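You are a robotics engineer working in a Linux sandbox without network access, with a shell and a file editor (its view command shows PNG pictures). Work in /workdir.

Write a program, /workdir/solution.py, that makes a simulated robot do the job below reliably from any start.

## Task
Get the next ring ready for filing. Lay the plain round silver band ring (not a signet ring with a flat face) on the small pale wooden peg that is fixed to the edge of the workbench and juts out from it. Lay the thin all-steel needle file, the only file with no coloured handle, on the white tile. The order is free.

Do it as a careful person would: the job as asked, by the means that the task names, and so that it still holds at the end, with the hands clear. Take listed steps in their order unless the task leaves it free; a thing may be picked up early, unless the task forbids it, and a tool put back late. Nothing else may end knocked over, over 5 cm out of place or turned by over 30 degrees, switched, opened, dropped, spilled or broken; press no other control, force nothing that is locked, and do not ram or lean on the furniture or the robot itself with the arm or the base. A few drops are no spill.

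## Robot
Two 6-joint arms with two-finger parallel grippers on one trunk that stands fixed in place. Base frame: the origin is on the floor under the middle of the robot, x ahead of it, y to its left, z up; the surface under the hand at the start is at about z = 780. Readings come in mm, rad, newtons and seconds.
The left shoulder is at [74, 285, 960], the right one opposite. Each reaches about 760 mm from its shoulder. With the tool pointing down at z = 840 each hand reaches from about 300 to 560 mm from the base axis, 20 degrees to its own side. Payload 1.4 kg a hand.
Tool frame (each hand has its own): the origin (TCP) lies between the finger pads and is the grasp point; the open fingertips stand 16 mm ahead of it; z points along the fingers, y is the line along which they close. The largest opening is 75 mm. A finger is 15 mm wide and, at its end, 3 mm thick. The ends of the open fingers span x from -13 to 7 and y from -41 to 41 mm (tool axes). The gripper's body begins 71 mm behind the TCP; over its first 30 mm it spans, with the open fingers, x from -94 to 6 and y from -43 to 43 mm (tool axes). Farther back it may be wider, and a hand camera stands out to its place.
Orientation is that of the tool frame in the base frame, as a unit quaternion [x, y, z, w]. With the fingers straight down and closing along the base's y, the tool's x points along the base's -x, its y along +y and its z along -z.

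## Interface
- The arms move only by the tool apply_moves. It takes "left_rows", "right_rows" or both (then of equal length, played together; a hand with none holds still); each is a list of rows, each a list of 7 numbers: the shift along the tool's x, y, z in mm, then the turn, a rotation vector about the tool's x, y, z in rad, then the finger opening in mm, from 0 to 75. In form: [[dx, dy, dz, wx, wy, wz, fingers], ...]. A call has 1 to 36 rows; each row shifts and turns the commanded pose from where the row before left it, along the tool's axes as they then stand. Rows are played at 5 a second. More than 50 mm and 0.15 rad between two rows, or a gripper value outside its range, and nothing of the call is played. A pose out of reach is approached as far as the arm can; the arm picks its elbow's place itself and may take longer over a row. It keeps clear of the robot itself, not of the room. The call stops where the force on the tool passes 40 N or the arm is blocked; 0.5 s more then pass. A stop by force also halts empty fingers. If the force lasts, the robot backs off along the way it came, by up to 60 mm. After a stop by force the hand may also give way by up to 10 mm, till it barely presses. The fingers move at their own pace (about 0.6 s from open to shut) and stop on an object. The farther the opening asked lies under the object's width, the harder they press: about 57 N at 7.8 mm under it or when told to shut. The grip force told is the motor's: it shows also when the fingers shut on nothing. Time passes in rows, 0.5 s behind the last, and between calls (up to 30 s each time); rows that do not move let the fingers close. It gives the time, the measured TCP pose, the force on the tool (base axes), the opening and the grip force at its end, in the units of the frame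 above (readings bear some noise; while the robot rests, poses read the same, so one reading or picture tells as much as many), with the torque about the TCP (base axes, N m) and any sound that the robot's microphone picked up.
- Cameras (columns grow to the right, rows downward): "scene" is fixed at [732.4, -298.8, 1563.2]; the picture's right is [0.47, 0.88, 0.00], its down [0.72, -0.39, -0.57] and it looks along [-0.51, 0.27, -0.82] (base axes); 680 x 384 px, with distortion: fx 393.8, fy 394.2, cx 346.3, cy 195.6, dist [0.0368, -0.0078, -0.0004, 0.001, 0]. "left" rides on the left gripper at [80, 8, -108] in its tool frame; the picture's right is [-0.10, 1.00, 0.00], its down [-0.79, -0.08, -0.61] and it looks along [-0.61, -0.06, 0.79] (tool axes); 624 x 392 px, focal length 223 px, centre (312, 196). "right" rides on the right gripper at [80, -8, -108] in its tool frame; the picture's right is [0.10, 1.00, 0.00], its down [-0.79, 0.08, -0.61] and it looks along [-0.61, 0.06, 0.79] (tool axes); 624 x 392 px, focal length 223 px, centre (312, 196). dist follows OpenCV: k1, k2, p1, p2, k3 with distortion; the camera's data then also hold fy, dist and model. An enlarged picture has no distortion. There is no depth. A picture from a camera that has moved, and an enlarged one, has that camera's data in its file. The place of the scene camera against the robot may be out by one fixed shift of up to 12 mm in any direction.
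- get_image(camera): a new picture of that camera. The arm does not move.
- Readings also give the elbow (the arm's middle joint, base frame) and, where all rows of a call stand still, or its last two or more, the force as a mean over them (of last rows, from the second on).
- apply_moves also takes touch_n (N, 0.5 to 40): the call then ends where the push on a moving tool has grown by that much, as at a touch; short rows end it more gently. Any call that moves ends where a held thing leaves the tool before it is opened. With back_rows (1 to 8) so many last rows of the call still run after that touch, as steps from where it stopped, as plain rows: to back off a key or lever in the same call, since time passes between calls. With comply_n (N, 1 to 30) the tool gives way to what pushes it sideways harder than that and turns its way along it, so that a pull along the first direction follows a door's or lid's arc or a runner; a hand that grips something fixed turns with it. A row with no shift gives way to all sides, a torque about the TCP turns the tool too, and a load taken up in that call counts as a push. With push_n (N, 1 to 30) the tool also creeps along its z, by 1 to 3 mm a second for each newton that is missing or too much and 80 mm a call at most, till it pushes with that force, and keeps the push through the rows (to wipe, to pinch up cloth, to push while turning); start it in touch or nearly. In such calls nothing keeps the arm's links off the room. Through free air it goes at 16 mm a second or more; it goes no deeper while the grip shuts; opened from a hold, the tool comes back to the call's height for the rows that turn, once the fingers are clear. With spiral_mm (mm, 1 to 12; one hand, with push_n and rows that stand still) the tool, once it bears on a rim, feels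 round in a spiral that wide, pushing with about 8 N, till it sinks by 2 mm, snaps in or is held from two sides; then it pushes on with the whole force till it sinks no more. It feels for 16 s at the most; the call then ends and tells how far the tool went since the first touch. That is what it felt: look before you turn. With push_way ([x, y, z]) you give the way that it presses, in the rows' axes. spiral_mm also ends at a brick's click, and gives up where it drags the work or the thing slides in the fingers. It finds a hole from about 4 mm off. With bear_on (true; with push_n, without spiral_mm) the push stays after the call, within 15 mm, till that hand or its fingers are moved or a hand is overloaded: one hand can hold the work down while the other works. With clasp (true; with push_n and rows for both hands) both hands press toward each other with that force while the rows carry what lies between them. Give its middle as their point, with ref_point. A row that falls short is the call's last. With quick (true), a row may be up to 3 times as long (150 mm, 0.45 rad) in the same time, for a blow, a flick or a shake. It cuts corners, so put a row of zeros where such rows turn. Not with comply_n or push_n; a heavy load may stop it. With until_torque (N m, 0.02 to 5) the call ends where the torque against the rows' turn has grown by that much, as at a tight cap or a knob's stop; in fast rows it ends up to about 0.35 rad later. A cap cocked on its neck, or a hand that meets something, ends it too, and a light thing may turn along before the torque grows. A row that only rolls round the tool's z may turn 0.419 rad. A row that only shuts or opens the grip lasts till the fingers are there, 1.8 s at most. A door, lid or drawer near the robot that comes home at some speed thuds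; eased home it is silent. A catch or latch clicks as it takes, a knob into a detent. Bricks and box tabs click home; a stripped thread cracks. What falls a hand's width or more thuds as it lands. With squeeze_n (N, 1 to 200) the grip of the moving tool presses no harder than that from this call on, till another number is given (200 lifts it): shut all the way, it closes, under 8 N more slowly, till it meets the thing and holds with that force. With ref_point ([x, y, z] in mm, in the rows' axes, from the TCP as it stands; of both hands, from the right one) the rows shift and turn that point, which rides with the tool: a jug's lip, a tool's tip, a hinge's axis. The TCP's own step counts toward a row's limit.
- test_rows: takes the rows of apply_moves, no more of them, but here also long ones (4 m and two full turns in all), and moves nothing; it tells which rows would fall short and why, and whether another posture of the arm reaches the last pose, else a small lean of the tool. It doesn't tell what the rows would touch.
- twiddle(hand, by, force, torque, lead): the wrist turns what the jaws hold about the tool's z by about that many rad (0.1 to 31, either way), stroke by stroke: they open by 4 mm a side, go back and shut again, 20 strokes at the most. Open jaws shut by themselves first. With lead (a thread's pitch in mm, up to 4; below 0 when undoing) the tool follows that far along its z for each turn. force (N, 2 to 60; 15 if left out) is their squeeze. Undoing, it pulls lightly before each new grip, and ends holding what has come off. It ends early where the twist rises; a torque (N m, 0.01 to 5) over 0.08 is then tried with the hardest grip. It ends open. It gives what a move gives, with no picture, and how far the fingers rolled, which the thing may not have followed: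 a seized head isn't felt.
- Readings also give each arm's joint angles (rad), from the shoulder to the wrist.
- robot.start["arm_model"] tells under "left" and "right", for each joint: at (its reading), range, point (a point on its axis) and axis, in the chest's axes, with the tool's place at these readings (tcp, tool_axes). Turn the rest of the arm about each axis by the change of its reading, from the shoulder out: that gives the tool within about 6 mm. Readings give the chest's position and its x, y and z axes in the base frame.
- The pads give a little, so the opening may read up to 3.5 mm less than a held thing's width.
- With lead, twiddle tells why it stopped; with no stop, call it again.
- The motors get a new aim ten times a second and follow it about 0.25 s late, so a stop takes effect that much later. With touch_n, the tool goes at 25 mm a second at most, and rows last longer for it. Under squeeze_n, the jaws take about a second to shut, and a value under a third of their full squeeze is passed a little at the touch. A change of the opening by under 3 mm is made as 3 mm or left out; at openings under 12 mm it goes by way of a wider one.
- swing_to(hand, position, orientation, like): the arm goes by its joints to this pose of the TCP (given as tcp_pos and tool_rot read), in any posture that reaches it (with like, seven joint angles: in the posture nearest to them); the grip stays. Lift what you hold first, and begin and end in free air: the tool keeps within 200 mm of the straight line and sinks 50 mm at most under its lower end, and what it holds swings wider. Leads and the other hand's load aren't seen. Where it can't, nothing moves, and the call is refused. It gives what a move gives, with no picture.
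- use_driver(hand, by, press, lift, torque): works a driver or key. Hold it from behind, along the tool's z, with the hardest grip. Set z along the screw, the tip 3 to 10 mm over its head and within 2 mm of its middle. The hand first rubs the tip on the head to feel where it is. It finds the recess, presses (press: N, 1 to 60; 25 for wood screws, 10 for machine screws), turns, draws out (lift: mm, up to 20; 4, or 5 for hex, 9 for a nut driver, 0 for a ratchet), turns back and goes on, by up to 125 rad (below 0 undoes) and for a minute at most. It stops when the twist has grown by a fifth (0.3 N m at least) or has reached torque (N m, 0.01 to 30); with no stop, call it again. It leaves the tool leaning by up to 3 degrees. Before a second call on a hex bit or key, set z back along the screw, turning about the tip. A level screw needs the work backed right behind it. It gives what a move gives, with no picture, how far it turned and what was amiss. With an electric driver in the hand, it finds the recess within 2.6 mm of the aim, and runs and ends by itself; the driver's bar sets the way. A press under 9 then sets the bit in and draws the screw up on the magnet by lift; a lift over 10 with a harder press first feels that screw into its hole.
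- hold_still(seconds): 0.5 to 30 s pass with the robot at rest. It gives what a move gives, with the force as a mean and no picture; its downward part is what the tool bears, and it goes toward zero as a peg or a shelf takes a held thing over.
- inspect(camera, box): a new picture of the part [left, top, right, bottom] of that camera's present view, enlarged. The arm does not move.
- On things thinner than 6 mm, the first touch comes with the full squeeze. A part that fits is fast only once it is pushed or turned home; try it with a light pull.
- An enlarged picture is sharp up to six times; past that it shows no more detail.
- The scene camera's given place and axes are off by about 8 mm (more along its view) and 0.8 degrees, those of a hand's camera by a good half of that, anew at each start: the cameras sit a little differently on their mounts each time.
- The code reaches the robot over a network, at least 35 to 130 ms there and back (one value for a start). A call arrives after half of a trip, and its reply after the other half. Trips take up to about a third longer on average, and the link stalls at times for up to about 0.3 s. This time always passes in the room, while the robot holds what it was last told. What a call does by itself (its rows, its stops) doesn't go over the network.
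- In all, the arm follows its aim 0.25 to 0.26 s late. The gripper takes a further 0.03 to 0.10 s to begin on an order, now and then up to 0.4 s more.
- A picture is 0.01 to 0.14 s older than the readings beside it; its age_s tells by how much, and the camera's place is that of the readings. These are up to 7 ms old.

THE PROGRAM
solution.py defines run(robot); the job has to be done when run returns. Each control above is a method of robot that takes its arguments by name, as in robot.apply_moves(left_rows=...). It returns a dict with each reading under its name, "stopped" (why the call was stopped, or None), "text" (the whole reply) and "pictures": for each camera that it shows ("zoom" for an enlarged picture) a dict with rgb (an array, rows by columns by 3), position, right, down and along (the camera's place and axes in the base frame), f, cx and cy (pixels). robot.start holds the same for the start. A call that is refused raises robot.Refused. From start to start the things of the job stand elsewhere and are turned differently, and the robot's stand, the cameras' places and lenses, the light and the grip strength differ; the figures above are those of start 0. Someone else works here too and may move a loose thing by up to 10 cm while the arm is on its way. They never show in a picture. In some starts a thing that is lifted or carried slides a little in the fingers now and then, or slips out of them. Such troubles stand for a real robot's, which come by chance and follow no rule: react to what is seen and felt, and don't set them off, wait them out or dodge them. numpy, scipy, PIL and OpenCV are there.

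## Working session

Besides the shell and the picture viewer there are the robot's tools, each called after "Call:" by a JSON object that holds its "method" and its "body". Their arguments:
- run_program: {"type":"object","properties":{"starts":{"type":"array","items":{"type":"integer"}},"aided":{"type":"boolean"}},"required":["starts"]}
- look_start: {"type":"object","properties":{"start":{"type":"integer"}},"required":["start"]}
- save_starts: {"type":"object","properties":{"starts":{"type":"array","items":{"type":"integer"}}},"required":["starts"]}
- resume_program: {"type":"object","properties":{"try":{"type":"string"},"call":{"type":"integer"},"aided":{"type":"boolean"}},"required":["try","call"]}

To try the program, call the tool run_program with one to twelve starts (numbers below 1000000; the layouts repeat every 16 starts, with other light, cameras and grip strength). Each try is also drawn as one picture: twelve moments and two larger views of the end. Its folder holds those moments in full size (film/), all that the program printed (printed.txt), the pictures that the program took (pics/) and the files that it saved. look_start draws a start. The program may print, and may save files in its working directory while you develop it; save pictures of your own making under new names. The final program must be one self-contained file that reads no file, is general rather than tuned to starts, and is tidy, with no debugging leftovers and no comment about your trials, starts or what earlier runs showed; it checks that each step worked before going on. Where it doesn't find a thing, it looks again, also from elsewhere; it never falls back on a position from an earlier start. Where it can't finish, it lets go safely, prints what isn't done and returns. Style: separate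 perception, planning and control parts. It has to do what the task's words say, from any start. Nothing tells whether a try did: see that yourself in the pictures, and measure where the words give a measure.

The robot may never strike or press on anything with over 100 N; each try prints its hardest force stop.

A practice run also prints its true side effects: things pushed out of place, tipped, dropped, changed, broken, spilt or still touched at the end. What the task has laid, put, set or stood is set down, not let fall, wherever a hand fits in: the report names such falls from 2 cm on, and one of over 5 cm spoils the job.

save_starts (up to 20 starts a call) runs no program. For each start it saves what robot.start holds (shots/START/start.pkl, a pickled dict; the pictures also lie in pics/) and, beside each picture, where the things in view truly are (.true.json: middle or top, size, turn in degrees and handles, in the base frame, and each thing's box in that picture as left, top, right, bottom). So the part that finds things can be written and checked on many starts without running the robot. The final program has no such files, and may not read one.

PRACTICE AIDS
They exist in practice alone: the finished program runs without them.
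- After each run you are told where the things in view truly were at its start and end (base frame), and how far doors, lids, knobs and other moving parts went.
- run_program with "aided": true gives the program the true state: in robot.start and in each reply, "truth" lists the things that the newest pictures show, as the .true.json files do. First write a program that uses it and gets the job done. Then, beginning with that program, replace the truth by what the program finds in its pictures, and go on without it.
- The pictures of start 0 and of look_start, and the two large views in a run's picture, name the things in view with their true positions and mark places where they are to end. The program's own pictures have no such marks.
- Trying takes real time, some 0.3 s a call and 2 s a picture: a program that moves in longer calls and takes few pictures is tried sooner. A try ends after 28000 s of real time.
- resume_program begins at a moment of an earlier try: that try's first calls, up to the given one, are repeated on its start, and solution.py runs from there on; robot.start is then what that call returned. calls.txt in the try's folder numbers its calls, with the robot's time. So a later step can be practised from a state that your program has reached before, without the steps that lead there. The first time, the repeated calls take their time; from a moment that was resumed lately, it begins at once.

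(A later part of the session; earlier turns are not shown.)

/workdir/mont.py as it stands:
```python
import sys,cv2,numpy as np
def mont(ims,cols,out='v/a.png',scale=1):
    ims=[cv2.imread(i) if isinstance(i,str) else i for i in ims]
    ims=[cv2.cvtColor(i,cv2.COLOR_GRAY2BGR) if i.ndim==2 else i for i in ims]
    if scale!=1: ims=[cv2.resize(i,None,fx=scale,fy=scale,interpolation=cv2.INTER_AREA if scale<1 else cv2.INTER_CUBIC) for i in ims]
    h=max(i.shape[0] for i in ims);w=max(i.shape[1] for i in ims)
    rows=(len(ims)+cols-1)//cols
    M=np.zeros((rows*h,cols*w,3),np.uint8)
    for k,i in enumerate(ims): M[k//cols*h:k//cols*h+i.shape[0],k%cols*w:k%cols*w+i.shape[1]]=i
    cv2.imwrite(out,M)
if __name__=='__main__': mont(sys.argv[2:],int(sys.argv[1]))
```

Call:
{"method": "run_program", "body": {"starts": [0,1,3,5,6,7], "aided": true}}

```text
start 0: the program ran to its end; ended at 56 s after 88 calls; force stops 0; side effects: none; picture: runs/005_start0/film.png
truly, at the start (base frame, mm): plain band ring middle [238.0, -163.0, 785.0], turned -103.0 degrees; bench pin middle [198.0, -168.0, 786.0], turned -90.0 degrees; half-round needle file middle [245.0, -115.0, 782.0], turned 107.0 degrees; white tile top [575.0, -97.0, 786.0], turned -94.0 degrees; signet ring middle [254.0, 29.0, 792.0], turned -96.0 degrees; signet ring middle [283.0, -6.0, 791.0], turned -100.0 degrees; signet ring middle [299.0, -4.0, 790.0], turned 158.0 degrees; signet ring middle [267.0, 72.0, 790.0], turned -92.0 degrees; signet ring middle [268.0, -46.0, 788.0], turned 78.0 degrees; flat-nose pliers middle [350.0, -228.0, 784.0], turned 9.0 degrees; signet ring middle [281.0, -58.0, 789.0], turned -126.0 degrees; flat-nose pliers handle middle [350.0, -217.0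, 783.0], turned to 0.0 degrees (shut 0.0, open 28.0); tweezers arm middle [296.0, -251.0, 784.0], turned to 0.0 degrees (shut 0.0, open 4.0); steel tweezers middle [304.0, -247.0, 784.0], turned -1.0 degrees; soldering brick middle [281.0, -364.0, 798.0], turned -90.0 degrees; paintbrush middle [357.0, -38.0, 784.0], turned -147.0 degrees
truly, at the end (base frame, mm): plain band ring middle [238.0, -163.0, 785.0], turned -103.0 degrees; bench pin middle [198.0, -168.0, 786.0], turned -90.0 degrees; half-round needle file middle [245.0, -115.0, 782.0], turned 107.0 degrees; white tile top [575.0, -97.0, 786.0], turned -94.0 degrees; brass wire brush middle [241.0, -224.0, 798.0], turned -165.0 degrees; steel tweezers middle [304.0, -247.0, 784.0], turned -1.0 degrees; tweezers arm middle [296.0, -251.0, 784.0], turned to 0.0 degrees (shut 0.0, open 4.0); crucible shard middle [302.0, -186.0, 782.0], turned -90.0 degrees; flat-nose pliers handle middle [350.0, -217.0, 783.0], turned to 0.0 degrees (shut 0.0, open 28.0); flat-nose pliers middle [350.0, -228.0, 784.0], turned 9.0 degrees; red bottle cap middle [320.0, -145.0, 786.0], turned -90.0 degrees; flat needle file middle [445.0, -238.0, 783.0], turned -86.0 degrees; soldering brick middle [281.0, -364.0, 798.0], turned -90.0 degrees; signet ring middle [281.0, -58.0, 789.0], turned -126.0 degrees; rouge bar middle [370.0, 370.0, 791.0], turned -75.0 degrees; round needle file middle [467.0, -246.0, 783.0], turned -89.0 degrees
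truly, parts that move: flat-nose pliers handle turns from 0 (shut) to 28 (open) degrees: 0 at the start, 0 to 0 on the way, 0 at the end; tweezers arm turns from 0 (shut) to 4 (open) degrees: 0 at the start, 0 to 0 on the way, 0 at the end; round-nose pliers handle turns from 0 (shut) to 28 (open) degrees: 0 at the start, 0 to 0 on the way, 0 at the end; catch drawer slides from 0 (shut) to 270 (open) mm: 0 at the start, 0 to 0 on the way, 0 at the end; polishing mop turns from 0 (shut) to 360 (open) degrees: -0 at the start, -0 to -0 on the way, -0 at the end; polisher switch turns from 13 (shut) to -13 (open) degrees: 13 at the start, 13 to 13 on the way, 13 at the end
skip 3 right hand would fall short: row 6 (row 6: joint 4 at its end (1 is at the shoulder); short by 2.0 mm and 0.087 rad; no clear posture reaches the last pose from here; it does with the tool turned by [0.244, -0.07, -0.087] rad about the base axes)
skip 22 right hand would fall short: row 8, 9 (row 8: joint 4 at its end (1 is at the shoulder); short by 21.0 mm and 0.087 rad; no clear posture reaches the last pose from here; it does with the tool turned by [0.244, -0.105, 0.0] rad about the base axes)
skip 23 right hand would fall short: row 12, 13 (row 12: joint 4 at its end (1 is at the shoulder); short by 6.0 mm and 0.035 rad; no clear posture reaches the last pose from here; it does with the tool turned by [0.262, 0.0, -0.07] rad about the base axes)

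start 1: the program ran to its end; ended at 56 s after 88 calls; force stops 0; side effects: none; picture: runs/005_start1/film.png
truly, at the start (base frame, mm): plain band ring middle [267.0, -139.0, 785.0], turned 9.0 degrees; bench pin middle [198.0, -168.0, 786.0], turned -90.0 degrees; half-round needle file middle [245.0, -115.0, 782.0], turned 107.0 degrees; white tile top [575.0, -97.0, 786.0], turned -94.0 degrees; signet ring middle [254.0, 29.0, 792.0], turned -96.0 degrees; signet ring middle [267.0, 72.0, 790.0], turned -92.0 degrees; signet ring middle [283.0, -6.0, 791.0], turned -100.0 degrees; signet ring middle [299.0, -4.0, 790.0], turned 158.0 degrees; signet ring middle [268.0, -46.0, 788.0], turned 78.0 degrees; signet ring middle [281.0, -58.0, 789.0], turned -126.0 degrees; paintbrush middle [357.0, -38.0, 784.0], turned -147.0 degrees; brass wire brush middle [241.0, -224.0, 798.0], turned -165.0 degrees; tweezers arm middle [296.0, -251.0, 784.0], turned to 0.0 degrees (shut 0.0, open 4.0); steel tweezers middle [304.0, -247.0, 784.0], turned -1.0 degrees; soldering brick middle [281.0, -364.0, 798.0], turned -90.0 degrees; flat-nose pliers middle [350.0, -228.0, 784.0], turned 9.0 degrees
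truly, at the end (base frame, mm): plain band ring middle [267.0, -139.0, 785.0], turned 9.0 degrees; bench pin middle [198.0, -168.0, 786.0], turned -90.0 degrees; half-round needle file middle [245.0, -115.0, 782.0], turned 107.0 degrees; white tile top [575.0, -97.0, 786.0], turned -94.0 degrees; brass wire brush middle [241.0, -224.0, 798.0], turned -165.0 degrees; steel tweezers middle [304.0, -247.0, 784.0], turned -1.0 degrees; tweezers arm middle [296.0, -251.0, 784.0], turned to 0.0 degrees (shut 0.0, open 4.0); crucible shard middle [302.0, -186.0, 782.0], turned -90.0 degrees; flat-nose pliers handle middle [350.0, -217.0, 783.0], turned to 0.0 degrees (shut 0.0, open 28.0); flat-nose pliers middle [350.0, -228.0, 784.0], turned 9.0 degrees; red bottle cap middle [320.0, -145.0, 786.0], turned -90.0 degrees; soldering brick middle [281.0, -364.0, 798.0], turned -90.0 degrees; flat needle file middle [445.0, -238.0, 783.0], turned -86.0 degrees; signet ring middle [281.0, -58.0, 789.0], turned -126.0 degrees; rouge bar middle [370.0, 370.0, 791.0], turned -75.0 degrees; round needle file middle [467.0, -246.0, 783.0], turned -89.0 degrees
truly, parts that move: tweezers arm turns from 0 (shut) to 4 (open) degrees: 0 at the start, 0 to 0 on the way, 0 at the end; polishing mop turns from 0 (shut) to 360 (open) degrees: -0 at the start, -0 to -0 on the way, -0 at the end; polisher switch turns from 13 (shut) to -13 (open) degrees: 13 at the start, 13 to 13 on the way, 13 at the end; flat-nose pliers handle turns from 0 (shut) to 28 (open) degrees: 0 at the start, 0 to 0 on the way, 0 at the end; catch drawer slides from 0 (shut) to 270 (open) mm: 0 at the start, 0 to 0 on the way, 0 at the end
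skip 3 right hand would fall short: row 6 (row 6: joint 4 at its end (1 is at the shoulder); short by 2.0 mm and 0.087 rad; no clear posture reaches the last pose from here; it does with the tool turned by [0.244, -0.07, -0.07] rad about the base axes)
skip 22 right hand would fall short: row 8, 9 (row 8: joint 4 at its end (1 is at the shoulder); short by 21.0 mm and 0.087 rad; no clear posture reaches the last pose from here; it does with the tool turned by [0.244, -0.105, 0.0] rad about the base axes)
skip 23 right hand would fall short: row 12, 13 (row 12: joint 4 at its end (1 is at the shoulder); short by 6.0 mm and 0.035 rad; no clear posture reaches the last pose from here; it does with the tool turned by [0.262, 0.0, -0.07] rad about the base axes)

start 3: the program ran to its end; ended at 60 s after 88 calls; force stops 0; side effects: none; picture: runs/005_start3/film.png
truly, at the start (base frame, mm): plain band ring middle [211.0, -125.0, 785.0], turned 17.0 degrees; bench pin middle [198.0, -168.0, 786.0], turned -90.0 degrees; half-round needle file middle [245.0, -115.0, 782.0], turned 107.0 degrees; white tile top [575.0, -97.0, 786.0], turned -94.0 degrees; signet ring middle [283.0, -6.0, 791.0], turned -100.0 degrees; signet ring middle [299.0, -4.0, 790.0], turned 158.0 degrees; signet ring middle [254.0, 29.0, 792.0], turned -96.0 degrees; signet ring middle [268.0, -46.0, 788.0], turned 78.0 degrees; signet ring middle [281.0, -58.0, 789.0], turned -126.0 degrees; signet ring middle [267.0, 72.0, 790.0], turned -92.0 degrees; paintbrush middle [357.0, -38.0, 784.0], turned -147.0 degrees; red bottle cap middle [320.0, -145.0, 786.0], turned -90.0 degrees; brass wire brush middle [241.0, -224.0, 798.0], turned -165.0 degrees; tweezers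 arm middle [296.0, -251.0, 784.0], turned to 0.0 degrees (shut 0.0, open 4.0); steel tweezers middle [304.0, -247.0, 784.0], turned -1.0 degrees; soldering brick middle [281.0, -364.0, 798.0], turned -90.0 degrees
truly, at the end (base frame, mm): plain band ring middle [211.0, -125.0, 785.0], turned 17.0 degrees; bench pin middle [198.0, -168.0, 786.0], turned -90.0 degrees; half-round needle file middle [245.0, -115.0, 782.0], turned 107.0 degrees; white tile top [575.0, -97.0, 786.0], turned -94.0 degrees; brass wire brush middle [241.0, -224.0, 798.0], turned -165.0 degrees; steel tweezers middle [304.0, -247.0, 784.0], turned -1.0 degrees; tweezers arm middle [296.0, -251.0, 784.0], turned to 0.0 degrees (shut 0.0, open 4.0); crucible shard middle [302.0, -186.0, 782.0], turned -90.0 degrees; flat-nose pliers handle middle [350.0, -217.0, 783.0], turned to 0.0 degrees (shut 0.0, open 28.0); flat-nose pliers middle [350.0, -228.0, 784.0], turned 9.0 degrees; red bottle cap middle [320.0, -145.0, 786.0], turned -90.0 degrees; soldering brick middle [281.0, -364.0, 798.0], turned -90.0 degrees; flat needle file middle [445.0, -238.0, 783.0], turned -86.0 degrees; rouge bar middle [370.0, 370.0, 791.0], turned -75.0 degrees; signet ring middle [281.0, -58.0, 789.0], turned -126.0 degrees; round needle file middle [467.0, -246.0, 783.0], turned -89.0 degrees
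truly, parts that move: tweezers arm turns from 0 (shut) to 4 (open) degrees: 0 at the start, 0 to 0 on the way, 0 at the end; polisher switch turns from 13 (shut) to -13 (open) degrees: 13 at the start, 13 to 13 on the way, 13 at the end; polishing mop turns from 0 (shut) to 360 (open) degrees: -0 at the start, -0 to -0 on the way, -0 at the end; flat-nose pliers handle turns from 0 (shut) to 28 (open) degrees: 0 at the start, 0 to 0 on the way, 0 at the end; catch drawer slides from 0 (shut) to 270 (open) mm: 0 at the start, 0 to 0 on the way, 0 at the end
skip 3 right hand would fall short: row 6 (row 6: joint 4 at its end (1 is at the shoulder); short by 2.0 mm and 0.087 rad; no clear posture reaches the last pose from here; it does with the tool turned by [0.244, -0.07, -0.07] rad about the base axes)
skip 22 right hand would fall short: row 8, 9 (row 8: joint 4 at its end (1 is at the shoulder); short by 21.0 mm and 0.087 rad; no clear posture reaches the last pose from here; it does with the tool turned by [0.244, -0.105, 0.0] rad about the base axes)
skip 23 right hand would fall short: row 12, 13 (row 12: joint 4 at its end (1 is at the shoulder); short by 6.0 mm and 0.035 rad; no clear posture reaches the last pose from here; it does with the tool turned by [0.262, 0.0, -0.07] rad about the base axes)

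start 5: the program ran to its end; ended at 55 s after 88 calls; force stops 0; side effects: none; picture: runs/005_start5/film.png
truly, at the start (base frame, mm): plain band ring middle [211.0, -145.0, 785.0], turned 49.0 degrees; bench pin middle [198.0, -168.0, 786.0], turned -90.0 degrees; half-round needle file middle [245.0, -115.0, 782.0], turned 107.0 degrees; white tile top [575.0, -97.0, 786.0], turned -94.0 degrees; signet ring middle [254.0, 29.0, 792.0], turned -96.0 degrees; signet ring middle [283.0, -6.0, 791.0], turned -100.0 degrees; signet ring middle [299.0, -4.0, 790.0], turned 158.0 degrees; signet ring middle [267.0, 72.0, 790.0], turned -92.0 degrees; signet ring middle [268.0, -46.0, 788.0], turned 78.0 degrees; signet ring middle [281.0, -58.0, 789.0], turned -126.0 degrees; paintbrush middle [357.0, -38.0, 784.0], turned -147.0 degrees; brass wire brush middle [241.0, -223.0, 798.0], turned -165.0 degrees; tweezers arm middle [296.0, -251.0, 784.0], turned to 0.0 degrees (shut 0.0, open 4.0); steel tweezers middle [304.0, -247.0, 784.0], turned -1.0 degrees; flat-nose pliers middle [350.0, -228.0, 784.0], turned 9.0 degrees; flat-nose pliers handle middle [350.0, -217.0, 783.0], turned to 0.0 degrees (shut 0.0, open 28.0)
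truly, at the end (base frame, mm): plain band ring middle [211.0, -145.0, 785.0], turned 49.0 degrees; bench pin middle [198.0, -168.0, 786.0], turned -90.0 degrees; half-round needle file middle [245.0, -115.0, 782.0], turned 107.0 degrees; white tile top [575.0, -97.0, 786.0], turned -94.0 degrees; brass wire brush middle [241.0, -223.0, 798.0], turned -165.0 degrees; steel tweezers middle [304.0, -247.0, 784.0], turned -1.0 degrees; tweezers arm middle [296.0, -251.0, 784.0], turned to 0.0 degrees (shut 0.0, open 4.0); crucible shard middle [302.0, -186.0, 782.0], turned -90.0 degrees; flat-nose pliers handle middle [350.0, -217.0, 783.0], turned to 0.0 degrees (shut 0.0, open 28.0); flat-nose pliers middle [350.0, -228.0, 784.0], turned 9.0 degrees; red bottle cap middle [320.0, -145.0, 786.0], turned -90.0 degrees; soldering brick middle [281.0, -364.0, 798.0], turned -90.0 degrees; flat needle file middle [445.0, -238.0, 783.0], turned -86.0 degrees; rouge bar middle [370.0, 370.0, 791.0], turned -75.0 degrees; signet ring middle [281.0, -58.0, 789.0], turned -126.0 degrees; round needle file middle [467.0, -246.0, 783.0], turned -89.0 degrees
truly, parts that move: tweezers arm turns from 0 (shut) to 4 (open) degrees: 0 at the start, 0 to 0 on the way, 0 at the end; flat-nose pliers handle turns from 0 (shut) to 28 (open) degrees: 0 at the start, 0 to 0 on the way, 0 at the end; polisher switch turns from 13 (shut) to -13 (open) degrees: 13 at the start, 13 to 13 on the way, 13 at the end; polishing mop turns from 0 (shut) to 360 (open) degrees: -0 at the start, -0 to -0 on the way, -0 at the end; catch drawer slides from 0 (shut) to 270 (open) mm: 0 at the start, 0 to 0 on the way, 0 at the end
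skip 3 right hand would fall short: row 6 (row 6: joint 4 at its end (1 is at the shoulder); short by 2.0 mm and 0.087 rad; no clear posture reaches the last pose from here; it does with the tool turned by [0.244, -0.07, -0.07] rad about the base axes)
skip 22 right hand would fall short: row 8, 9 (row 8: joint 4 at its end (1 is at the shoulder); short by 22.0 mm and 0.087 rad; no clear posture reaches the last pose from here; it does with the tool turned by [0.244, -0.105, 0.0] rad about the base axes)
skip 23 right hand would fall short: row 12, 13 (row 12: joint 4 at its end (1 is at the shoulder); short by 6.0 mm and 0.035 rad; no clear posture reaches the last pose from here; it does with the tool turned by [0.262, 0.0, -0.07] rad about the base axes)

start 6: the program ran to its end; ended at 59 s after 88 calls; force stops 0; side effects: none; picture: runs/005_start6/film.png
truly, at the start (base frame, mm): plain band ring middle [236.0, -137.0, 785.0], turned 11.0 degrees; bench pin middle [198.0, -168.0, 786.0], turned -90.0 degrees; half-round needle file middle [245.0, -115.0, 782.0], turned 107.0 degrees; white tile top [575.0, -97.0, 786.0], turned -94.0 degrees; soldering brick middle [281.0, -364.0, 798.0], turned -90.0 degrees; signet ring middle [254.0, 29.0, 792.0], turned -96.0 degrees; signet ring middle [283.0, -6.0, 791.0], turned -100.0 degrees; signet ring middle [299.0, -4.0, 790.0], turned 158.0 degrees; signet ring middle [267.0, 72.0, 790.0], turned -92.0 degrees; signet ring middle [268.0, -46.0, 788.0], turned 78.0 degrees; signet ring middle [281.0, -58.0, 789.0], turned -126.0 degrees; tweezers arm middle [296.0, -251.0, 784.0], turned to 0.0 degrees (shut 0.0, open 4.0); steel tweezers middle [304.0, -247.0, 784.0], turned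 -1.0 degrees; paintbrush middle [357.0, -38.0, 784.0], turned -147.0 degrees; brass wire brush middle [241.0, -224.0, 798.0], turned -165.0 degrees; flat-nose pliers middle [350.0, -228.0, 784.0], turned 9.0 degrees
truly, at the end (base frame, mm): plain band ring middle [236.0, -137.0, 785.0], turned 11.0 degrees; bench pin middle [198.0, -168.0, 786.0], turned -90.0 degrees; half-round needle file middle [245.0, -115.0, 782.0], turned 107.0 degrees; white tile top [575.0, -97.0, 786.0], turned -94.0 degrees; brass wire brush middle [241.0, -224.0, 798.0], turned -165.0 degrees; steel tweezers middle [304.0, -247.0, 784.0], turned -1.0 degrees; tweezers arm middle [296.0, -251.0, 784.0], turned to 0.0 degrees (shut 0.0, open 4.0); crucible shard middle [302.0, -186.0, 782.0], turned -90.0 degrees; flat-nose pliers handle middle [350.0, -217.0, 783.0], turned to 0.0 degrees (shut 0.0, open 28.0); flat-nose pliers middle [350.0, -228.0, 784.0], turned 9.0 degrees; red bottle cap middle [320.0, -145.0, 786.0], turned -90.0 degrees; soldering brick middle [281.0, -364.0, 798.0], turned -90.0 degrees; flat needle file middle [445.0, -238.0, 783.0], turned -86.0 degrees; signet ring middle [281.0, -58.0, 789.0], turned -126.0 degrees; rouge bar middle [370.0, 370.0, 791.0], turned -75.0 degrees; round needle file middle [467.0, -246.0, 783.0], turned -89.0 degrees
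truly, parts that move: tweezers arm turns from 0 (shut) to 4 (open) degrees: 0 at the start, 0 to 0 on the way, 0 at the end; flat-nose pliers handle turns from 0 (shut) to 28 (open) degrees: 0 at the start, 0 to 0 on the way, 0 at the end; polisher switch turns from 13 (shut) to -13 (open) degrees: 13 at the start, 13 to 13 on the way, 13 at the end; polishing mop turns from 0 (shut) to 360 (open) degrees: -0 at the start, -0 to -0 on the way, -0 at the end; round-nose pliers handle turns from 0 (shut) to 28 (open) degrees: 0 at the start, 0 to 0 on the way, 0 at the end; catch drawer slides from 0 (shut) to 270 (open) mm: 0 at the start, 0 to 0 on the way, 0 at the end
skip 3 right hand would fall short: row 6 (row 6: joint 4 at its end (1 is at the shoulder); short by 2.0 mm and 0.087 rad; no clear posture reaches the last pose from here; it does with the tool turned by [0.244, -0.07, -0.07] rad about the base axes)
skip 22 right hand would fall short: row 8, 9 (row 8: joint 4 at its end (1 is at the shoulder); short by 21.0 mm and 0.087 rad; no clear posture reaches the last pose from here; it does with the tool turned by [0.244, -0.105, 0.0] rad about the base axes)
skip 23 right hand would fall short: row 12, 13 (row 12: joint 4 at its end (1 is at the shoulder); short by 6.0 mm and 0.035 rad; no clear posture reaches the last pose from here; it does with the tool turned by [0.262, 0.0, -0.07] rad about the base axes)

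start 7: the program ran to its end; ended at 57 s after 88 calls; force stops 0; side effects: none; picture: runs/005_start7/film.png
truly, at the start (base frame, mm): plain band ring middle [249.0, -173.0, 785.0], turned 170.0 degrees; bench pin middle [198.0, -168.0, 786.0], turned -90.0 degrees; half-round needle file middle [245.0, -115.0, 782.0], turned 107.0 degrees; white tile top [575.0, -97.0, 786.0], turned -94.0 degrees; signet ring middle [283.0, -6.0, 791.0], turned -100.0 degrees; signet ring middle [254.0, 29.0, 792.0], turned -96.0 degrees; signet ring middle [299.0, -4.0, 790.0], turned 158.0 degrees; signet ring middle [268.0, -46.0, 788.0], turned 78.0 degrees; signet ring middle [267.0, 72.0, 790.0], turned -92.0 degrees; signet ring middle [281.0, -58.0, 789.0], turned -126.0 degrees; paintbrush middle [357.0, -38.0, 784.0], turned -147.0 degrees; red bottle cap middle [320.0, -145.0, 786.0], turned -90.0 degrees; brass wire brush middle [241.0, -223.0, 798.0], turned -165.0 degrees; soldering brick middle [281.0, -364.0, 798.0], turned -90.0 degrees; tweezers arm middle [296.0, -251.0, 784.0], turned to 0.0 degrees (shut 0.0, open 4.0); steel tweezers middle [304.0, -247.0, 784.0], turned -1.0 degrees
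truly, at the end (base frame, mm): plain band ring middle [249.0, -173.0, 785.0], turned 170.0 degrees; bench pin middle [198.0, -168.0, 786.0], turned -90.0 degrees; half-round needle file middle [245.0, -115.0, 782.0], turned 107.0 degrees; white tile top [575.0, -97.0, 786.0], turned -94.0 degrees; brass wire brush middle [241.0, -223.0, 798.0], turned -165.0 degrees; steel tweezers middle [304.0, -247.0, 784.0], turned -1.0 degrees; tweezers arm middle [296.0, -251.0, 784.0], turned to 0.0 degrees (shut 0.0, open 4.0); crucible shard middle [302.0, -186.0, 782.0], turned -90.0 degrees; flat-nose pliers handle middle [350.0, -217.0, 783.0], turned to 0.0 degrees (shut 0.0, open 28.0); flat-nose pliers middle [350.0, -228.0, 784.0], turned 9.0 degrees; red bottle cap middle [320.0, -145.0, 786.0], turned -90.0 degrees; soldering brick middle [281.0, -364.0, 798.0], turned -90.0 degrees; flat needle file middle [445.0, -238.0, 783.0], turned -86.0 degrees; signet ring middle [281.0, -58.0, 789.0], turned -126.0 degrees; rouge bar middle [370.0, 370.0, 791.0], turned -75.0 degrees; round needle file middle [467.0, -246.0, 783.0], turned -89.0 degrees
truly, parts that move: tweezers arm turns from 0 (shut) to 4 (open) degrees: 0 at the start, 0 to 0 on the way, 0 at the end; polisher switch turns from 13 (shut) to -13 (open) degrees: 13 at the start, 13 to 13 on the way, 13 at the end; polishing mop turns from 0 (shut) to 360 (open) degrees: -0 at the start, -0 to -0 on the way, -0 at the end; flat-nose pliers handle turns from 0 (shut) to 28 (open) degrees: 0 at the start, 0 to 0 on the way, 0 at the end; catch drawer slides from 0 (shut) to 270 (open) mm: 0 at the start, 0 to 0 on the way, 0 at the end
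skip 3 right hand would fall short: row 6 (row 6: joint 4 at its end (1 is at the shoulder); short by 2.0 mm and 0.087 rad; no clear posture reaches the last pose from here; it does with the tool turned by [0.244, -0.07, -0.07] rad about the base axes)
skip 22 right hand would fall short: row 8, 9 (row 8: joint 4 at its end (1 is at the shoulder); short by 21.0 mm and 0.087 rad; no clear posture reaches the last pose from here; it does with the tool turned by [0.244, -0.105, 0.0] rad about the base axes)
skip 23 right hand would fall short: row 12, 13 (row 12: joint 4 at its end (1 is at the shoulder); short by 6.0 mm and 0.035 rad; no clear posture reaches the last pose from here; it does with the tool turned by [0.262, 0.0, -0.07] rad about the base axes)
```

```bash
cd /workdir; cat > geo.py <<'E'
import numpy as np, cv2, pickle, time
from scipy.spatial.transform import Rotation as Rot
from scipy.optimize import least_squares
np.set_printoptions(precision=2,suppress=True,linewidth=200)
Z0=780.
def exp(w): return Rot.from_rotvec(w).as_matrix()
def log(R): return Rot.from_matrix(R).as_rotvec()
class V:
    def __init__(s,pic,last,h='right'):
        s.rgb=pic['rgb'];s.K=np.array([[pic['f'],0,pic['cx']-.5],[0,pic['f'],pic['cy']-.5],[0,0,1]])
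        s.R0=Rot.from_matrix(np.array([pic['right'],pic['down'],pic['along']]).T).as_matrix();s.t0=np.array(pic['position'],float)
        s.R=s.R0.copy();s.t=s.t0.copy()
        s.q=np.array(last[h+'_joint angles']);s.tp=np.array(last[h+'_tcp_pos']);s.tR=Rot.from_quat(last[h+'_tool_rot']).as_matrix();s.g=last[h+'_grip_width']
        s.F=np.array(last[h+'_force'])
        s.gray=np.log(s.rgb.astype(np.float32).mean(2)+12)
        s.mask=s.gmask()
    def gmask(s):
        m=np.full(s.rgb.shape[:2],255,np.uint8);w=s.g/2
        parts=[[(x,sg*y,z) for x,y,z in [(7,w,17),(7,w+3,17),(-6,w,17),(-6,w+3,17),(7,w+36,-52),(7,w,-60),(-80,w,-58),(-80,w+36,-58),(7,w+36,-75)]] for sg in(-1,1)]
        parts.append([(x,y,z) for x in(7,-90) for y in(-52,52) for z in(-55,-150)])
        for P in parts:
            q=((np.array(P)@s.tR.T+s.tp)-s.t0)@s.R0;q[:,2]=np.maximum(q[:,2],5);u=q@s.K.T;u=u[:,:2]/u[:,2:]
            cv2.fillConvexPoly(m,cv2.convexHull(np.round(u).astype(np.int32)),0)
        r=int(12*s.K[0,0]/223)
        return cv2.erode(m,cv2.getStructuringElement(cv2.MORPH_ELLIPSE,(2*r+1,2*r+1)))
    def H(s,z=Z0):
        return s.K@s.R.T@np.column_stack([[1,0,0],[0,1,0],np.array([0,0,z])-s.t])
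    def proj(s,P):
        u=(np.asarray(P,float)-s.t)@s.R@s.K.T;return u[...,:2]/u[...,2:]
    def back(s,u,z=Z0):
        d=np.column_stack([u,np.ones(len(u))])@np.linalg.inv(s.K).T@s.R.T;return s.t+d*((z-s.t[2])/d[:,2])[:,None]
    def warp(s,img,G,z=Z0,interp=cv2.INTER_LINEAR):
        x0,y0,nx,ny,res=G
        A=np.array([[0,res,x0],[res,0,y0],[0,0,1]])
        return cv2.warpPerspective(img,s.H(z)@A,(ny,nx),flags=interp|cv2.WARP_INVERSE_MAP)
    def valid(s,G,z=Z0,foot=2.2):
        x0,y0,nx,ny,res=G
        X=(x0+res*np.arange(nx)-s.t[0])[:,None].astype(np.float32);Y=(y0+res*np.arange(ny)-s.t[1])[None].astype(np.float32);h=s.t[2]-z
        dep=X*s.R[0,2]+Y*s.R[1,2]-h*s.R[2,2]
        area=dep**3/(h*s.K[0,0]**2)
        return (s.warp(s.mask,G,z,cv2.INTER_NEAREST)>0)&(dep>20)&(area<foot**2)
    def band(s,G,z=Z0):
        ok=s.valid(G,z).astype(np.float32);g=s.warp(s.gray,G,z)*ok;res=G[4]
        bl=lambda sg:cv2.GaussianBlur(g,(0,0),sg/res)/(cv2.GaussianBlur(ok,(0,0),sg/res)+1e-6)
        b=(bl(0.8)-bl(3.5))*ok
        b=b/np.sqrt(cv2.GaussianBlur(b*b,(0,0),3/res)+0.015**2)
        return b,ok
def match(a,b,G,search,half=11,step=11,thr=0.6,A=None,B=None):
    res=G[4];A,oa=A or a.band(G);B,ob=B or b.band(G)
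    h=int(half/res);S=int(np.ceil(search/res))+1;st=int(step/res)
    k=np.ones((2*h+1,2*h+1),np.uint8);ok=cv2.erode((oa*ob).astype(np.uint8),k,borderValue=0)
    Bp=cv2.copyMakeBorder(B,S,S,S,S,cv2.BORDER_CONSTANT,value=0)
    out=[]
    for i,j in np.argwhere(ok[::st,::st])*st:
        T=A[i-h:i+h+1,j-h:j+h+1];c=cv2.matchTemplate(Bp[i-h:i+h+1+2*S,j-h:j+h+1+2*S],T,cv2.TM_CCOEFF_NORMED)
        y,x=np.unravel_index(c.argmax(),c.shape)
        if c[y,x]<thr or not(0<y<2*S and 0<x<2*S): continue
        n=c[y-1:y+2,x-1:x+2].astype(float)
        g=np.array([n[2,1]-n[0,1],n[1,2]-n[1,0]])/2;xy=(n[2,2]+n[0,0]-n[0,2]-n[2,0])/4
        Hh=-np.array([[n[2,1]+n[0,1]-2*n[1,1],xy],[xy,n[1,2]+n[1,0]-2*n[1,1]]])
        ev=np.linalg.eigvalsh(Hh)/res**2
        if ev[0]<0.03: continue
        d=np.linalg.solve(Hh,g)
        if abs(d).max()>1: continue
        out.append([i,j,i+y-S+d[0],j+x-S+d[1],c[y,x],ev[0]])
    out=np.array(out).reshape(-1,6)
    pa=np.column_stack([G[0]+res*out[:,0],G[1]+res*out[:,1],np.full(len(out),Z0)]);pb=np.column_stack([G[0]+res*out[:,2],G[1]+res*out[:,3],np.full(len(out),Z0)])
    return pa,pb,out[:,4:]
def load(path):
    D=pickle.load(open(path+'/log.pkl','rb'));out={}
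    for e in D['log']:
        pics=e['d']['pictures'];pic=pics.get('zoom',pics.get('right'))
        if pic is None: continue
        v=V(pic,e['last']);v.tag=e['tag'];v.truth=e['d'].get('truth');v.cp=e['cp'];v.cR=e['cR'];out[e['tag']]=v
    return D['start'],out
E
cat > t1.py <<'E'
from geo import *
from mont import mont
st,Vs=load('runs/005_start0')
G=(150,-400,500,550,1.0)
a,b=Vs['v0'],Vs['v1']
ims=[]
for v in (a,Vs['v12']):
    im=v.rgb[...,::-1].copy();im[v.mask==0]=im[v.mask==0]//2+np.array([0,0,90],np.uint8);ims.append(im)
for v in (a,b): ims.append(np.clip(v.band(G)[0]*60+128,0,255).astype(np.uint8)[:392])
for n1,n2 in [('v0','v1'),('v1','v4'),('v11','v12'),('v17','v18'),('v1','v12')]:
    a,b=Vs[n1],Vs[n2]
    t=time.time();pa,pb,w=match(a,b,G,20);Hh,inl=cv2.findHomography(pa[:,:2],pb[:,:2],cv2.RANSAC,0.8);inl=inl[:,0]>0
    print(n1,n2,len(pa),inl.sum(),time.time()-t,np.median(pb-pa,0))
    if n1=='v0' or n1=='v17':
        im=a.warp(a.rgb[...,::-1].copy(),G)
        for p,q,i in zip(pa,pb,inl): 
            cv2.line(im,(int(p[1]+400),int(p[0]-150)),(int(q[1]+400),int(q[0]-150)),(0,255,0) if i else (0,0,255))
        ims.append(im[:392] if n1=='v0' else im[108:])
mont(ims,3)
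E
python3 t1.py
```

```text
v0 v1 406 243 0.0716705322265625 [-0.17 -0.98  0.  ]
v1 v4 362 213 0.06319284439086914 [ 3.16 -1.49  0.  ]
v11 v12 320 249 0.06469058990478516 [-0.5   0.28  0.  ]
v17 v18 112 70 0.05602860450744629 [-2.15  0.94  0.  ]
v1 v12 129 105 0.041135311126708984 [6.89 8.56 0.  ]
```

View /workdir/v/a.png

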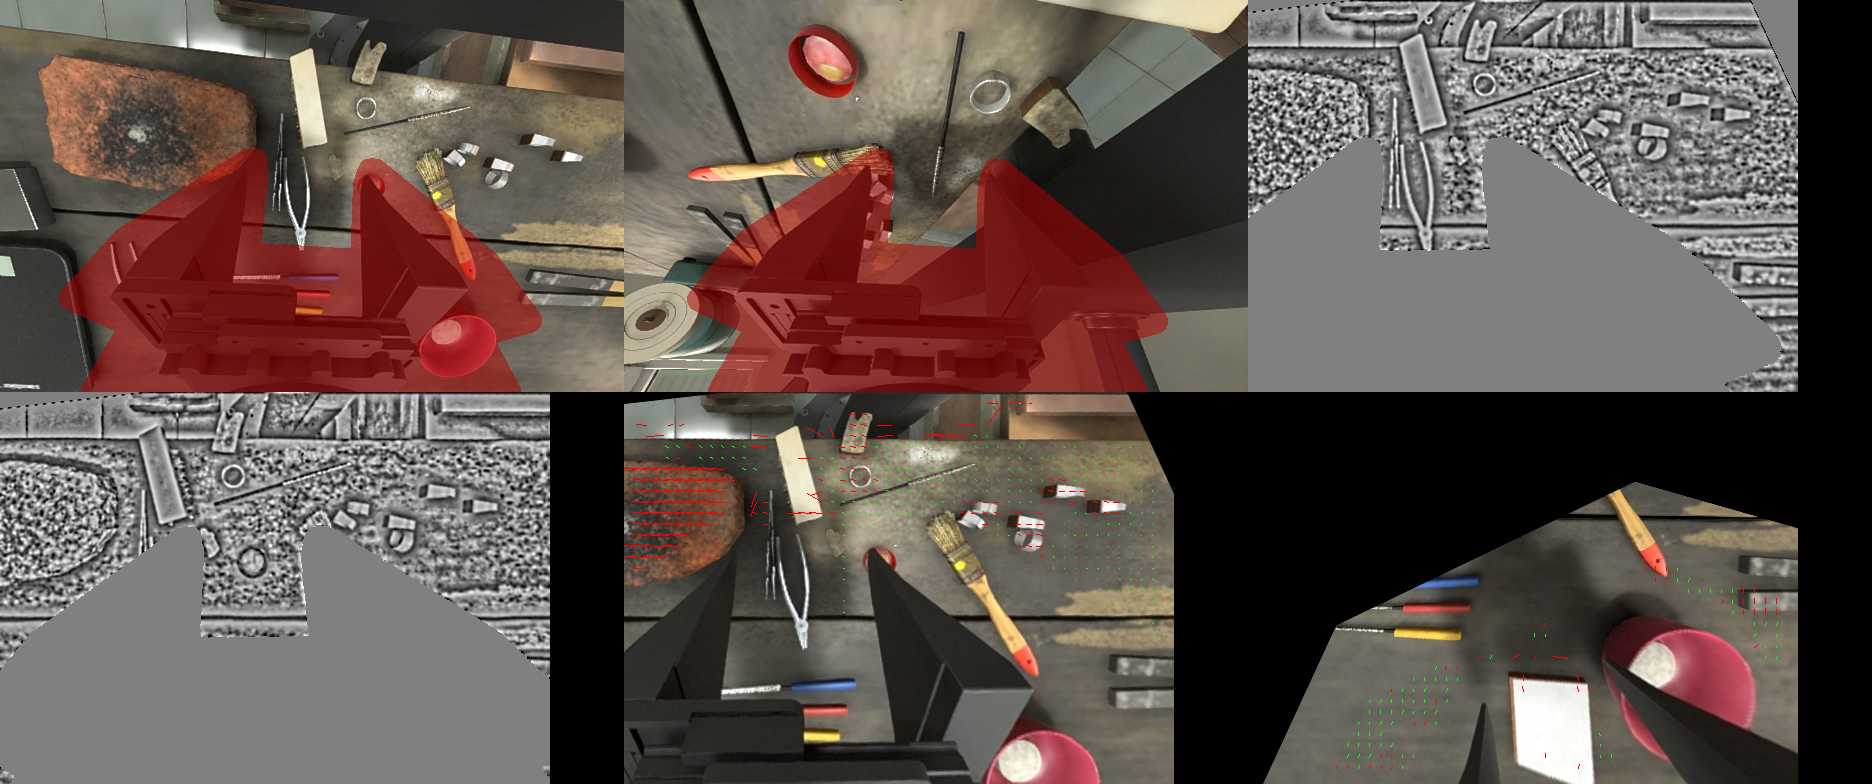

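```bash
cd /workdir; cat >> geo.py <<'E'
def match2(a,b,G,search,A,B,half=11,step=11,thr=0.55):
    res=G[4];A,oa=A;B,ob=B
    h=int(half/res);S=int(np.ceil(search/res))+1;st=int(step/res)
    k=np.ones((2*h+1,2*h+1),np.uint8);ok=cv2.erode((oa*ob).astype(np.uint8),k,borderValue=0)
    idx=np.argwhere(ok[::st,::st])*st
    if len(idx)<15: return None
    Bp=cv2.copyMakeBorder(B,S,S,S,S,cv2.BORDER_CONSTANT,value=0)
    out=[];W=[]
    for i,j in idx:
        T=A[i-h:i+h+1,j-h:j+h+1];c=cv2.matchTemplate(Bp[i-h:i+h+1+2*S,j-h:j+h+1+2*S],T,cv2.TM_CCOEFF_NORMED)
        y,x=np.unravel_index(c.argmax(),c.shape)
        if c[y,x]<thr or not(0<y<2*S and 0<x<2*S): continue
        n=c[y-1:y+2,x-1:x+2].astype(float)
        g=np.array([n[2,1]-n[0,1],n[1,2]-n[1,0]])/2;xy=(n[2,2]+n[0,0]-n[0,2]-n[2,0])/4
        Hh=-np.array([[n[2,1]+n[0,1]-2*n[1,1],xy],[xy,n[1,2]+n[1,0]-2*n[1,1]]])
        ev=np.linalg.eigvalsh(Hh)/res**2
        if ev[0]<0.012: continue
        d=np.linalg.solve(Hh,g)
        if abs(d).max()>1: continue
        out.append([i,j,i+y-S+d[0],j+x-S+d[1]]);W.append(np.linalg.cholesky(Hh/res**2/(1.08-c[y,x])*30).T)
    if len(out)<12: return None
    out=np.array(out)*res+[G[0],G[1],G[0],G[1]];z=np.full((len(out),1),Z0)
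    pa=np.hstack([out[:,:2],z]);pb=np.hstack([out[:,2:],z])
    Hh,inl=cv2.findHomography(pa[:,:2],pb[:,:2],cv2.RANSAC,1.0)
    if Hh is None or inl.sum()<12: return None
    k=inl[:,0]>0;pa,pb,W=pa[k],pb[k],np.array(W)[k]
    ub=b.proj(pb);D=np.stack([b.proj(pb+[1,0,0])-ub,b.proj(pb+[0,1,0])-ub],2)
    return dict(a=a,b=b,ua=a.proj(pa),ub=ub,W=W@np.linalg.inv(D))
def skew(v):
    S=np.zeros(v.shape[:-1]+(3,3));S[...,0,1]=-v[...,2];S[...,0,2]=v[...,1];S[...,1,2]=-v[...,0];return S-np.swapaxes(S,-1,-2)
def dproj(b,P):
    x=(P-b.t)@b.R;J=np.zeros((len(P),2,3));J[:,0,0]=J[:,1,1]=1;J[:,:,2]=-x[:,:2]/x[:,2:]
    return J*(b.K[0,0]/x[:,2])[:,None,None]@b.R.T
def lin(m):
    a,b=m['a'],m['b'];P=a.back(m['ua']);d=P-a.t
    r=np.einsum('nij,nj->ni',m['W'],b.proj(P)-m['ub']);Jp=m['W']@dproj(b,P)
    M=np.eye(3)-d[:,:,None]*np.array([0,0,1.])/d[:,2,None,None];Ja=Jp@M
    return r,np.concatenate([Ja,-Ja@skew(d),-Jp,Jp@skew(P-b.t)],2)
def adjust(views,ms,anchors=(),it=8,sp=50,sr=0.3,c=1.5):
    ix={id(v):k for k,v in enumerate(views)};n=6*len(views)
    for k in range(it):
        A=np.zeros((n,n));g=np.zeros(n);rs=[];cc=c*max(1,2**(it-4-k))
        for m in ms:
            r,J=lin(m);e=(r*r).sum(1);w=1/(1+e/cc**2);rs.append(np.sqrt(e));m['med']=np.median(rs[-1])
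            s=np.r_[6*ix[id(m['a'])]+np.arange(6),6*ix[id(m['b'])]+np.arange(6)];Jw=(J*w[:,None,None]).reshape(-1,12)
            A[np.ix_(s,s)]+=Jw.T@J.reshape(-1,12);g[s]+=Jw.T@r.ravel()
        for v,P,u,sg in anchors:
            P=np.array([P],float);Jp=dproj(v,P)[0];J=np.hstack([-Jp,Jp@skew(P[0]-v.t)])/sg;r=(v.proj(P)[0]-u)/sg;s=6*ix[id(v)]+np.arange(6);w=1/(1+r@r/4)
            A[np.ix_(s,s)]+=w*J.T@J;g[s]+=w*J.T@r
        for v in views:
            s=6*ix[id(v)]+np.arange(6);w=np.r_[[sp**-2.]*3,[sr**-2.]*3];A[s,s]+=w;g[s]+=w*np.r_[v.t-v.t0,log(v.R@v.R0.T)]
        d=-np.linalg.solve(A,g).reshape(-1,6)
        for v,x in zip(views,d): v.t=v.t+x[:3];v.R=exp(x[3:])@v.R
    return np.median(np.concatenate(rs)),abs(d).max()
E
cat > gt.py <<'E'
from geo import *
import itertools,sys
G=(190,-450,480,600,1.0)
runs=['runs/005_start%d'%s for s in (0,1,3,5,6,7)]
allv=[];allm=[];S={}
for r in runs:
    st,Vs=load(r);views=[v for t,v in Vs.items() if t[0] in'vz'];S[r]=(st,Vs)
    for search in (16,3):
        B={id(v):v.band(G) for v in views};ms=[]
        for (i,a),(j,b) in itertools.combinations(enumerate(views),2):
            if search>5 and j-i>3: continue
            m=match2(a,b,G,search,B[id(a)],B[id(b)],step=14)
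            if m: ms.append(m)
        print(r,len(ms),adjust(views,ms,sp=10,sr=.1))
    allv+=views;allm+=ms
ref=S[runs[0]][1]
for search in (25,2):
    cross=[]
    for r in runs[1:]:
        for t,v in S[r][1].items():
            if t[0]=='v':
                m=match2(ref[t],v,G,search,ref[t].band(G),v.band(G),step=14)
                if m: cross.append(m)
    print(len(cross),adjust(allv,allm+cross,it=10))
anch=[]
for v in allv:
    for t in v.truth:
        if t['name'] in('solder bead','plain band ring','red bottle cap','crucible shard','borax cake','round needle file') and 'box' in t:
            b=t['box'];P=t['centre']
            if t['name']=='round needle file' or min(b)<=0 or b[2]>=623 or b[3]>=391: continue
            anch.append((v,P,np.array([b[0]+b[2],b[1]+b[3]])/2-.5,1.,t['name']))
print(len(anch),adjust(allv,allm+cross,[a[:4] for a in anch],it=14))
import collections
E=collections.defaultdict(list)
for v,P,u,_,n in anch: E[(n,tuple(P))].append(v.back(u[None],P[2])[0]-P)
for k,e in E.items(): print(k,len(e),np.median(e,0),np.std(e,0))
pickle.dump(S,open('gt.pkl','wb'))
E
time python3 gt.py
```

```text
runs/005_start0 74 (np.float64(1.032564450500549), np.float64(0.13142128628199998))
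runs/005_start0 283 (np.float64(0.9964925749363586), np.float64(0.009162840421614573))
runs/005_start1 73 (np.float64(1.1030758370364433), np.float64(0.5907527977848617))
runs/005_start1 238 (np.float64(1.1345857274882754), np.float64(0.34377133402496474))
runs/005_start3 69 (np.float64(1.1514689514512209), np.float64(0.28955797783593595))
runs/005_start3 243 (np.float64(1.06157585908896), np.float64(0.3228499436231555))
runs/005_start5 67 (np.float64(1.2918115581781997), np.float64(0.2265888139723404))
runs/005_start5 228 (np.float64(1.3096816300912262), np.float64(0.8350158674652723))
runs/005_start6 72 (np.float64(1.052971768425232), np.float64(0.05611766067040231))
runs/005_start6 289 (np.float64(1.0812743511574667), np.float64(0.009032632491468321))
runs/005_start7 73 (np.float64(0.9855860472416635), np.float64(0.24058412037144833))
runs/005_start7 283 (np.float64(0.9035741669642687), np.float64(0.0349491719441043))
115 (np.float64(1.1136735174248291), np.float64(1.1411639556303548))
115 (np.float64(1.0945682559385799), np.float64(0.18546972530209288))
0 (np.float64(1.0943198913516357), np.float64(0.19388186689618053))
real	1m5.373s
user	1m5.503s
sys	0m1.424s
```

```bash
cd /workdir; python3 -c "
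from geo import *
st,Vs=load('runs/005_start0')
for t in Vs['z4'].truth[:8]: print(t)
"; ls runs/005_start0/pics | head -12
```

```text
{'name': 'plain band ring', 'centre': [238.0, -163.0, 785.0], 'size': [21.0, 21.0, 9.0], 'yaw': -103.0, 'tilt': 0, 'foot_top_z': [780.0, 789.0]}
{'name': 'bench pin', 'centre': [198.0, -168.0, 786.0], 'size': [29.0, 38.0, 12.0], 'yaw': -90.0, 'tilt': 0, 'foot_top_z': [780.0, 792.0]}
{'name': 'half-round needle file', 'centre': [245.0, -115.0, 782.0], 'size': [140.0, 5.0, 3.0], 'yaw': 107.0, 'tilt': 1, 'foot_top_z': [779.0, 784.0]}
{'name': 'white tile', 'top': [575.0, -97.0, 786.0], 'size': [52.0, 70.0], 'yaw': -94.0}
{'name': 'red bottle cap', 'centre': [320.0, -145.0, 786.0], 'size': [29.0, 29.0, 12.0], 'yaw': -90.0, 'tilt': 0, 'foot_top_z': [780.0, 792.0]}
{'name': 'crucible shard', 'centre': [302.0, -186.0, 782.0], 'size': [20.0, 30.0, 4.0], 'yaw': -90.0, 'tilt': 0, 'foot_top_z': [780.0, 784.0]}
{'name': 'brass wire brush', 'centre': [241.0, -224.0, 798.0], 'size': [80.0, 25.0, 36.0], 'yaw': -165.0, 'tilt': 0, 'foot_top_z': [780.0, 816.0]}
{'name': 'signet ring', 'centre': [281.0, -58.0, 789.0], 'size': [19.0, 19.0, 11.0], 'yaw': -126.0, 'tilt': 90, 'foot_top_z': [778.0, 801.0]}
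000_left.json
000_left.png
000_right.json
000_right.png
000_scene.json
000_scene.png
001_right.json
001_right.png
005_right.json
005_right.png
009_right.json
009_right.png
```

```bash
cd /workdir; cat > gt2.py <<'E'
from geo import *
from mont import mont
S=pickle.load(open('gt.pkl','rb'))
def circ(v,P,r,z,chan,rad=8):
    res=.2;n=int((r+rad+3)/res);G=(P[0]-n*res,P[1]-n*res,2*n+1,2*n+1,res)
    im=v.warp(v.rgb,G,z).astype(np.float32)
    f=chan(im);k=int((r+2)/res);yy,xx=np.mgrid[-k:k+1,-k:k+1]*res;d=np.hypot(xx,yy);best=(-9,)
    for rr in np.arange(r-1.5,r+1.5,.1):
        T=(np.exp(-((d-rr)/.5)**2)-.33*np.exp(-((d-rr)/1.5)**2)).astype(np.float32)
        c=cv2.matchTemplate(f,T,cv2.TM_CCORR_NORMED);i,j=np.unravel_index(c.argmax(),c.shape)
        if c[i,j]>best[0]: best=(c[i,j],G[0]+(i+k)*res,G[1]+(j+k)*res,rr)
    return np.array(best),im
A=[];B=[];ims=[]
for r,(st,Vs) in S.items():
    P=Vs['z4'].truth[0]['centre']
    o=[circ(Vs[t],P,10,789,lambda im:im.mean(2))[0] for t in('z1','z4','z8','z12')]
    print(P,np.array(o)[:,1:].ravel());A.append(np.median(o,0)[1:3]);B.append(P[:2])
st,Vs=S['runs/005_start0']
for t,P,z in [('z4',(320,-145),792),('z17',(505,-15),820),('v16',(505,-15),820),('z17',(575,-97),786),('z4',(245,-115),782),('z4',(198,-168),792)]:
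    res=.25 if z==792 else .4;G=(P[0]-200*res,P[1]-200*res,401,401,res);im=Vs[t].warp(Vs[t].rgb[...,::-1].copy(),G,z)
    for k in range(0,401,50): im[k,::4]=(0,255,0);im[::4,k]=(0,255,0)
    ims.append(im)
mont(ims,3)
E
python3 gt2.py
```

```text
[238.0, -163.0, 785.0] [ 234.6 -161.6    9.9  234.2 -161.4    9.9  233.6 -161.6    9.8  235.4 -162.2    9.5]
[267.0, -139.0, 785.0] [ 263.4 -137.4    9.9  263.  -137.2   10.   262.4 -137.6   10.2  261.8 -137.2   11.4]
[211.0, -125.0, 785.0] [ 207.4 -124.2    9.8  207.2 -124.     9.8  206.8 -124.4    9.9  206.  -124.6   11.4]
[211.0, -145.0, 785.0] [ 207.6 -144.     9.8  207.6 -144.     9.8  206.8 -144.    10.   208.4 -145.2    9.6]
[236.0, -137.0, 785.0] [ 232.4 -135.8    9.8  232.2 -135.8    9.9  231.6 -136.    10.   231.  -135.8   11.4]
[249.0, -173.0, 785.0] [ 245.8 -171.4    9.9  245.4 -171.2    9.8  244.8 -171.4    9.6  246.  -172.2   10. ]
```

View /workdir/v/a.png

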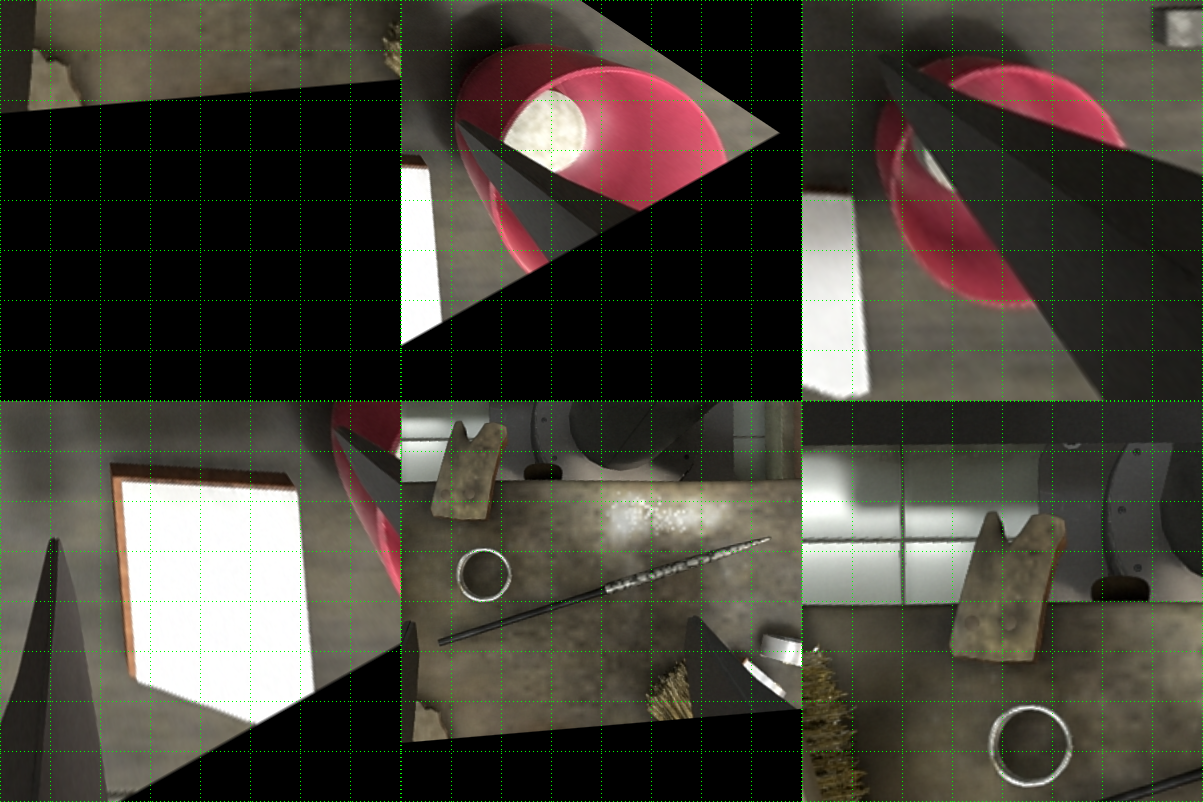

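```bash
cd /workdir; cat > gt3.py <<'E'
from geo import *
from mont import mont
S=pickle.load(open('gt.pkl','rb'))
st,Vs=S['runs/005_start0']
ims=[]
for t,P,z,res in [('v13',(320,-145),792,.125),('v11',(320,-145),792,.125),('v9',(320,-145),792,.125),('v14',(505,-15),820,.333),('v15',(505,-15),820,.333),('v2',(505,-15),820,.333)]:
    G=(P[0]-200*res,P[1]-200*res,401,401,res);im=Vs[t].warp(Vs[t].rgb[...,::-1].copy(),G,z)
    for k in range(0,401,50): im[k,::4]=(0,255,0);im[::4,k]=(0,255,0)
    ims.append(im)
mont(ims,3)
E
python3 gt3.py
```

```text
(no output)
```

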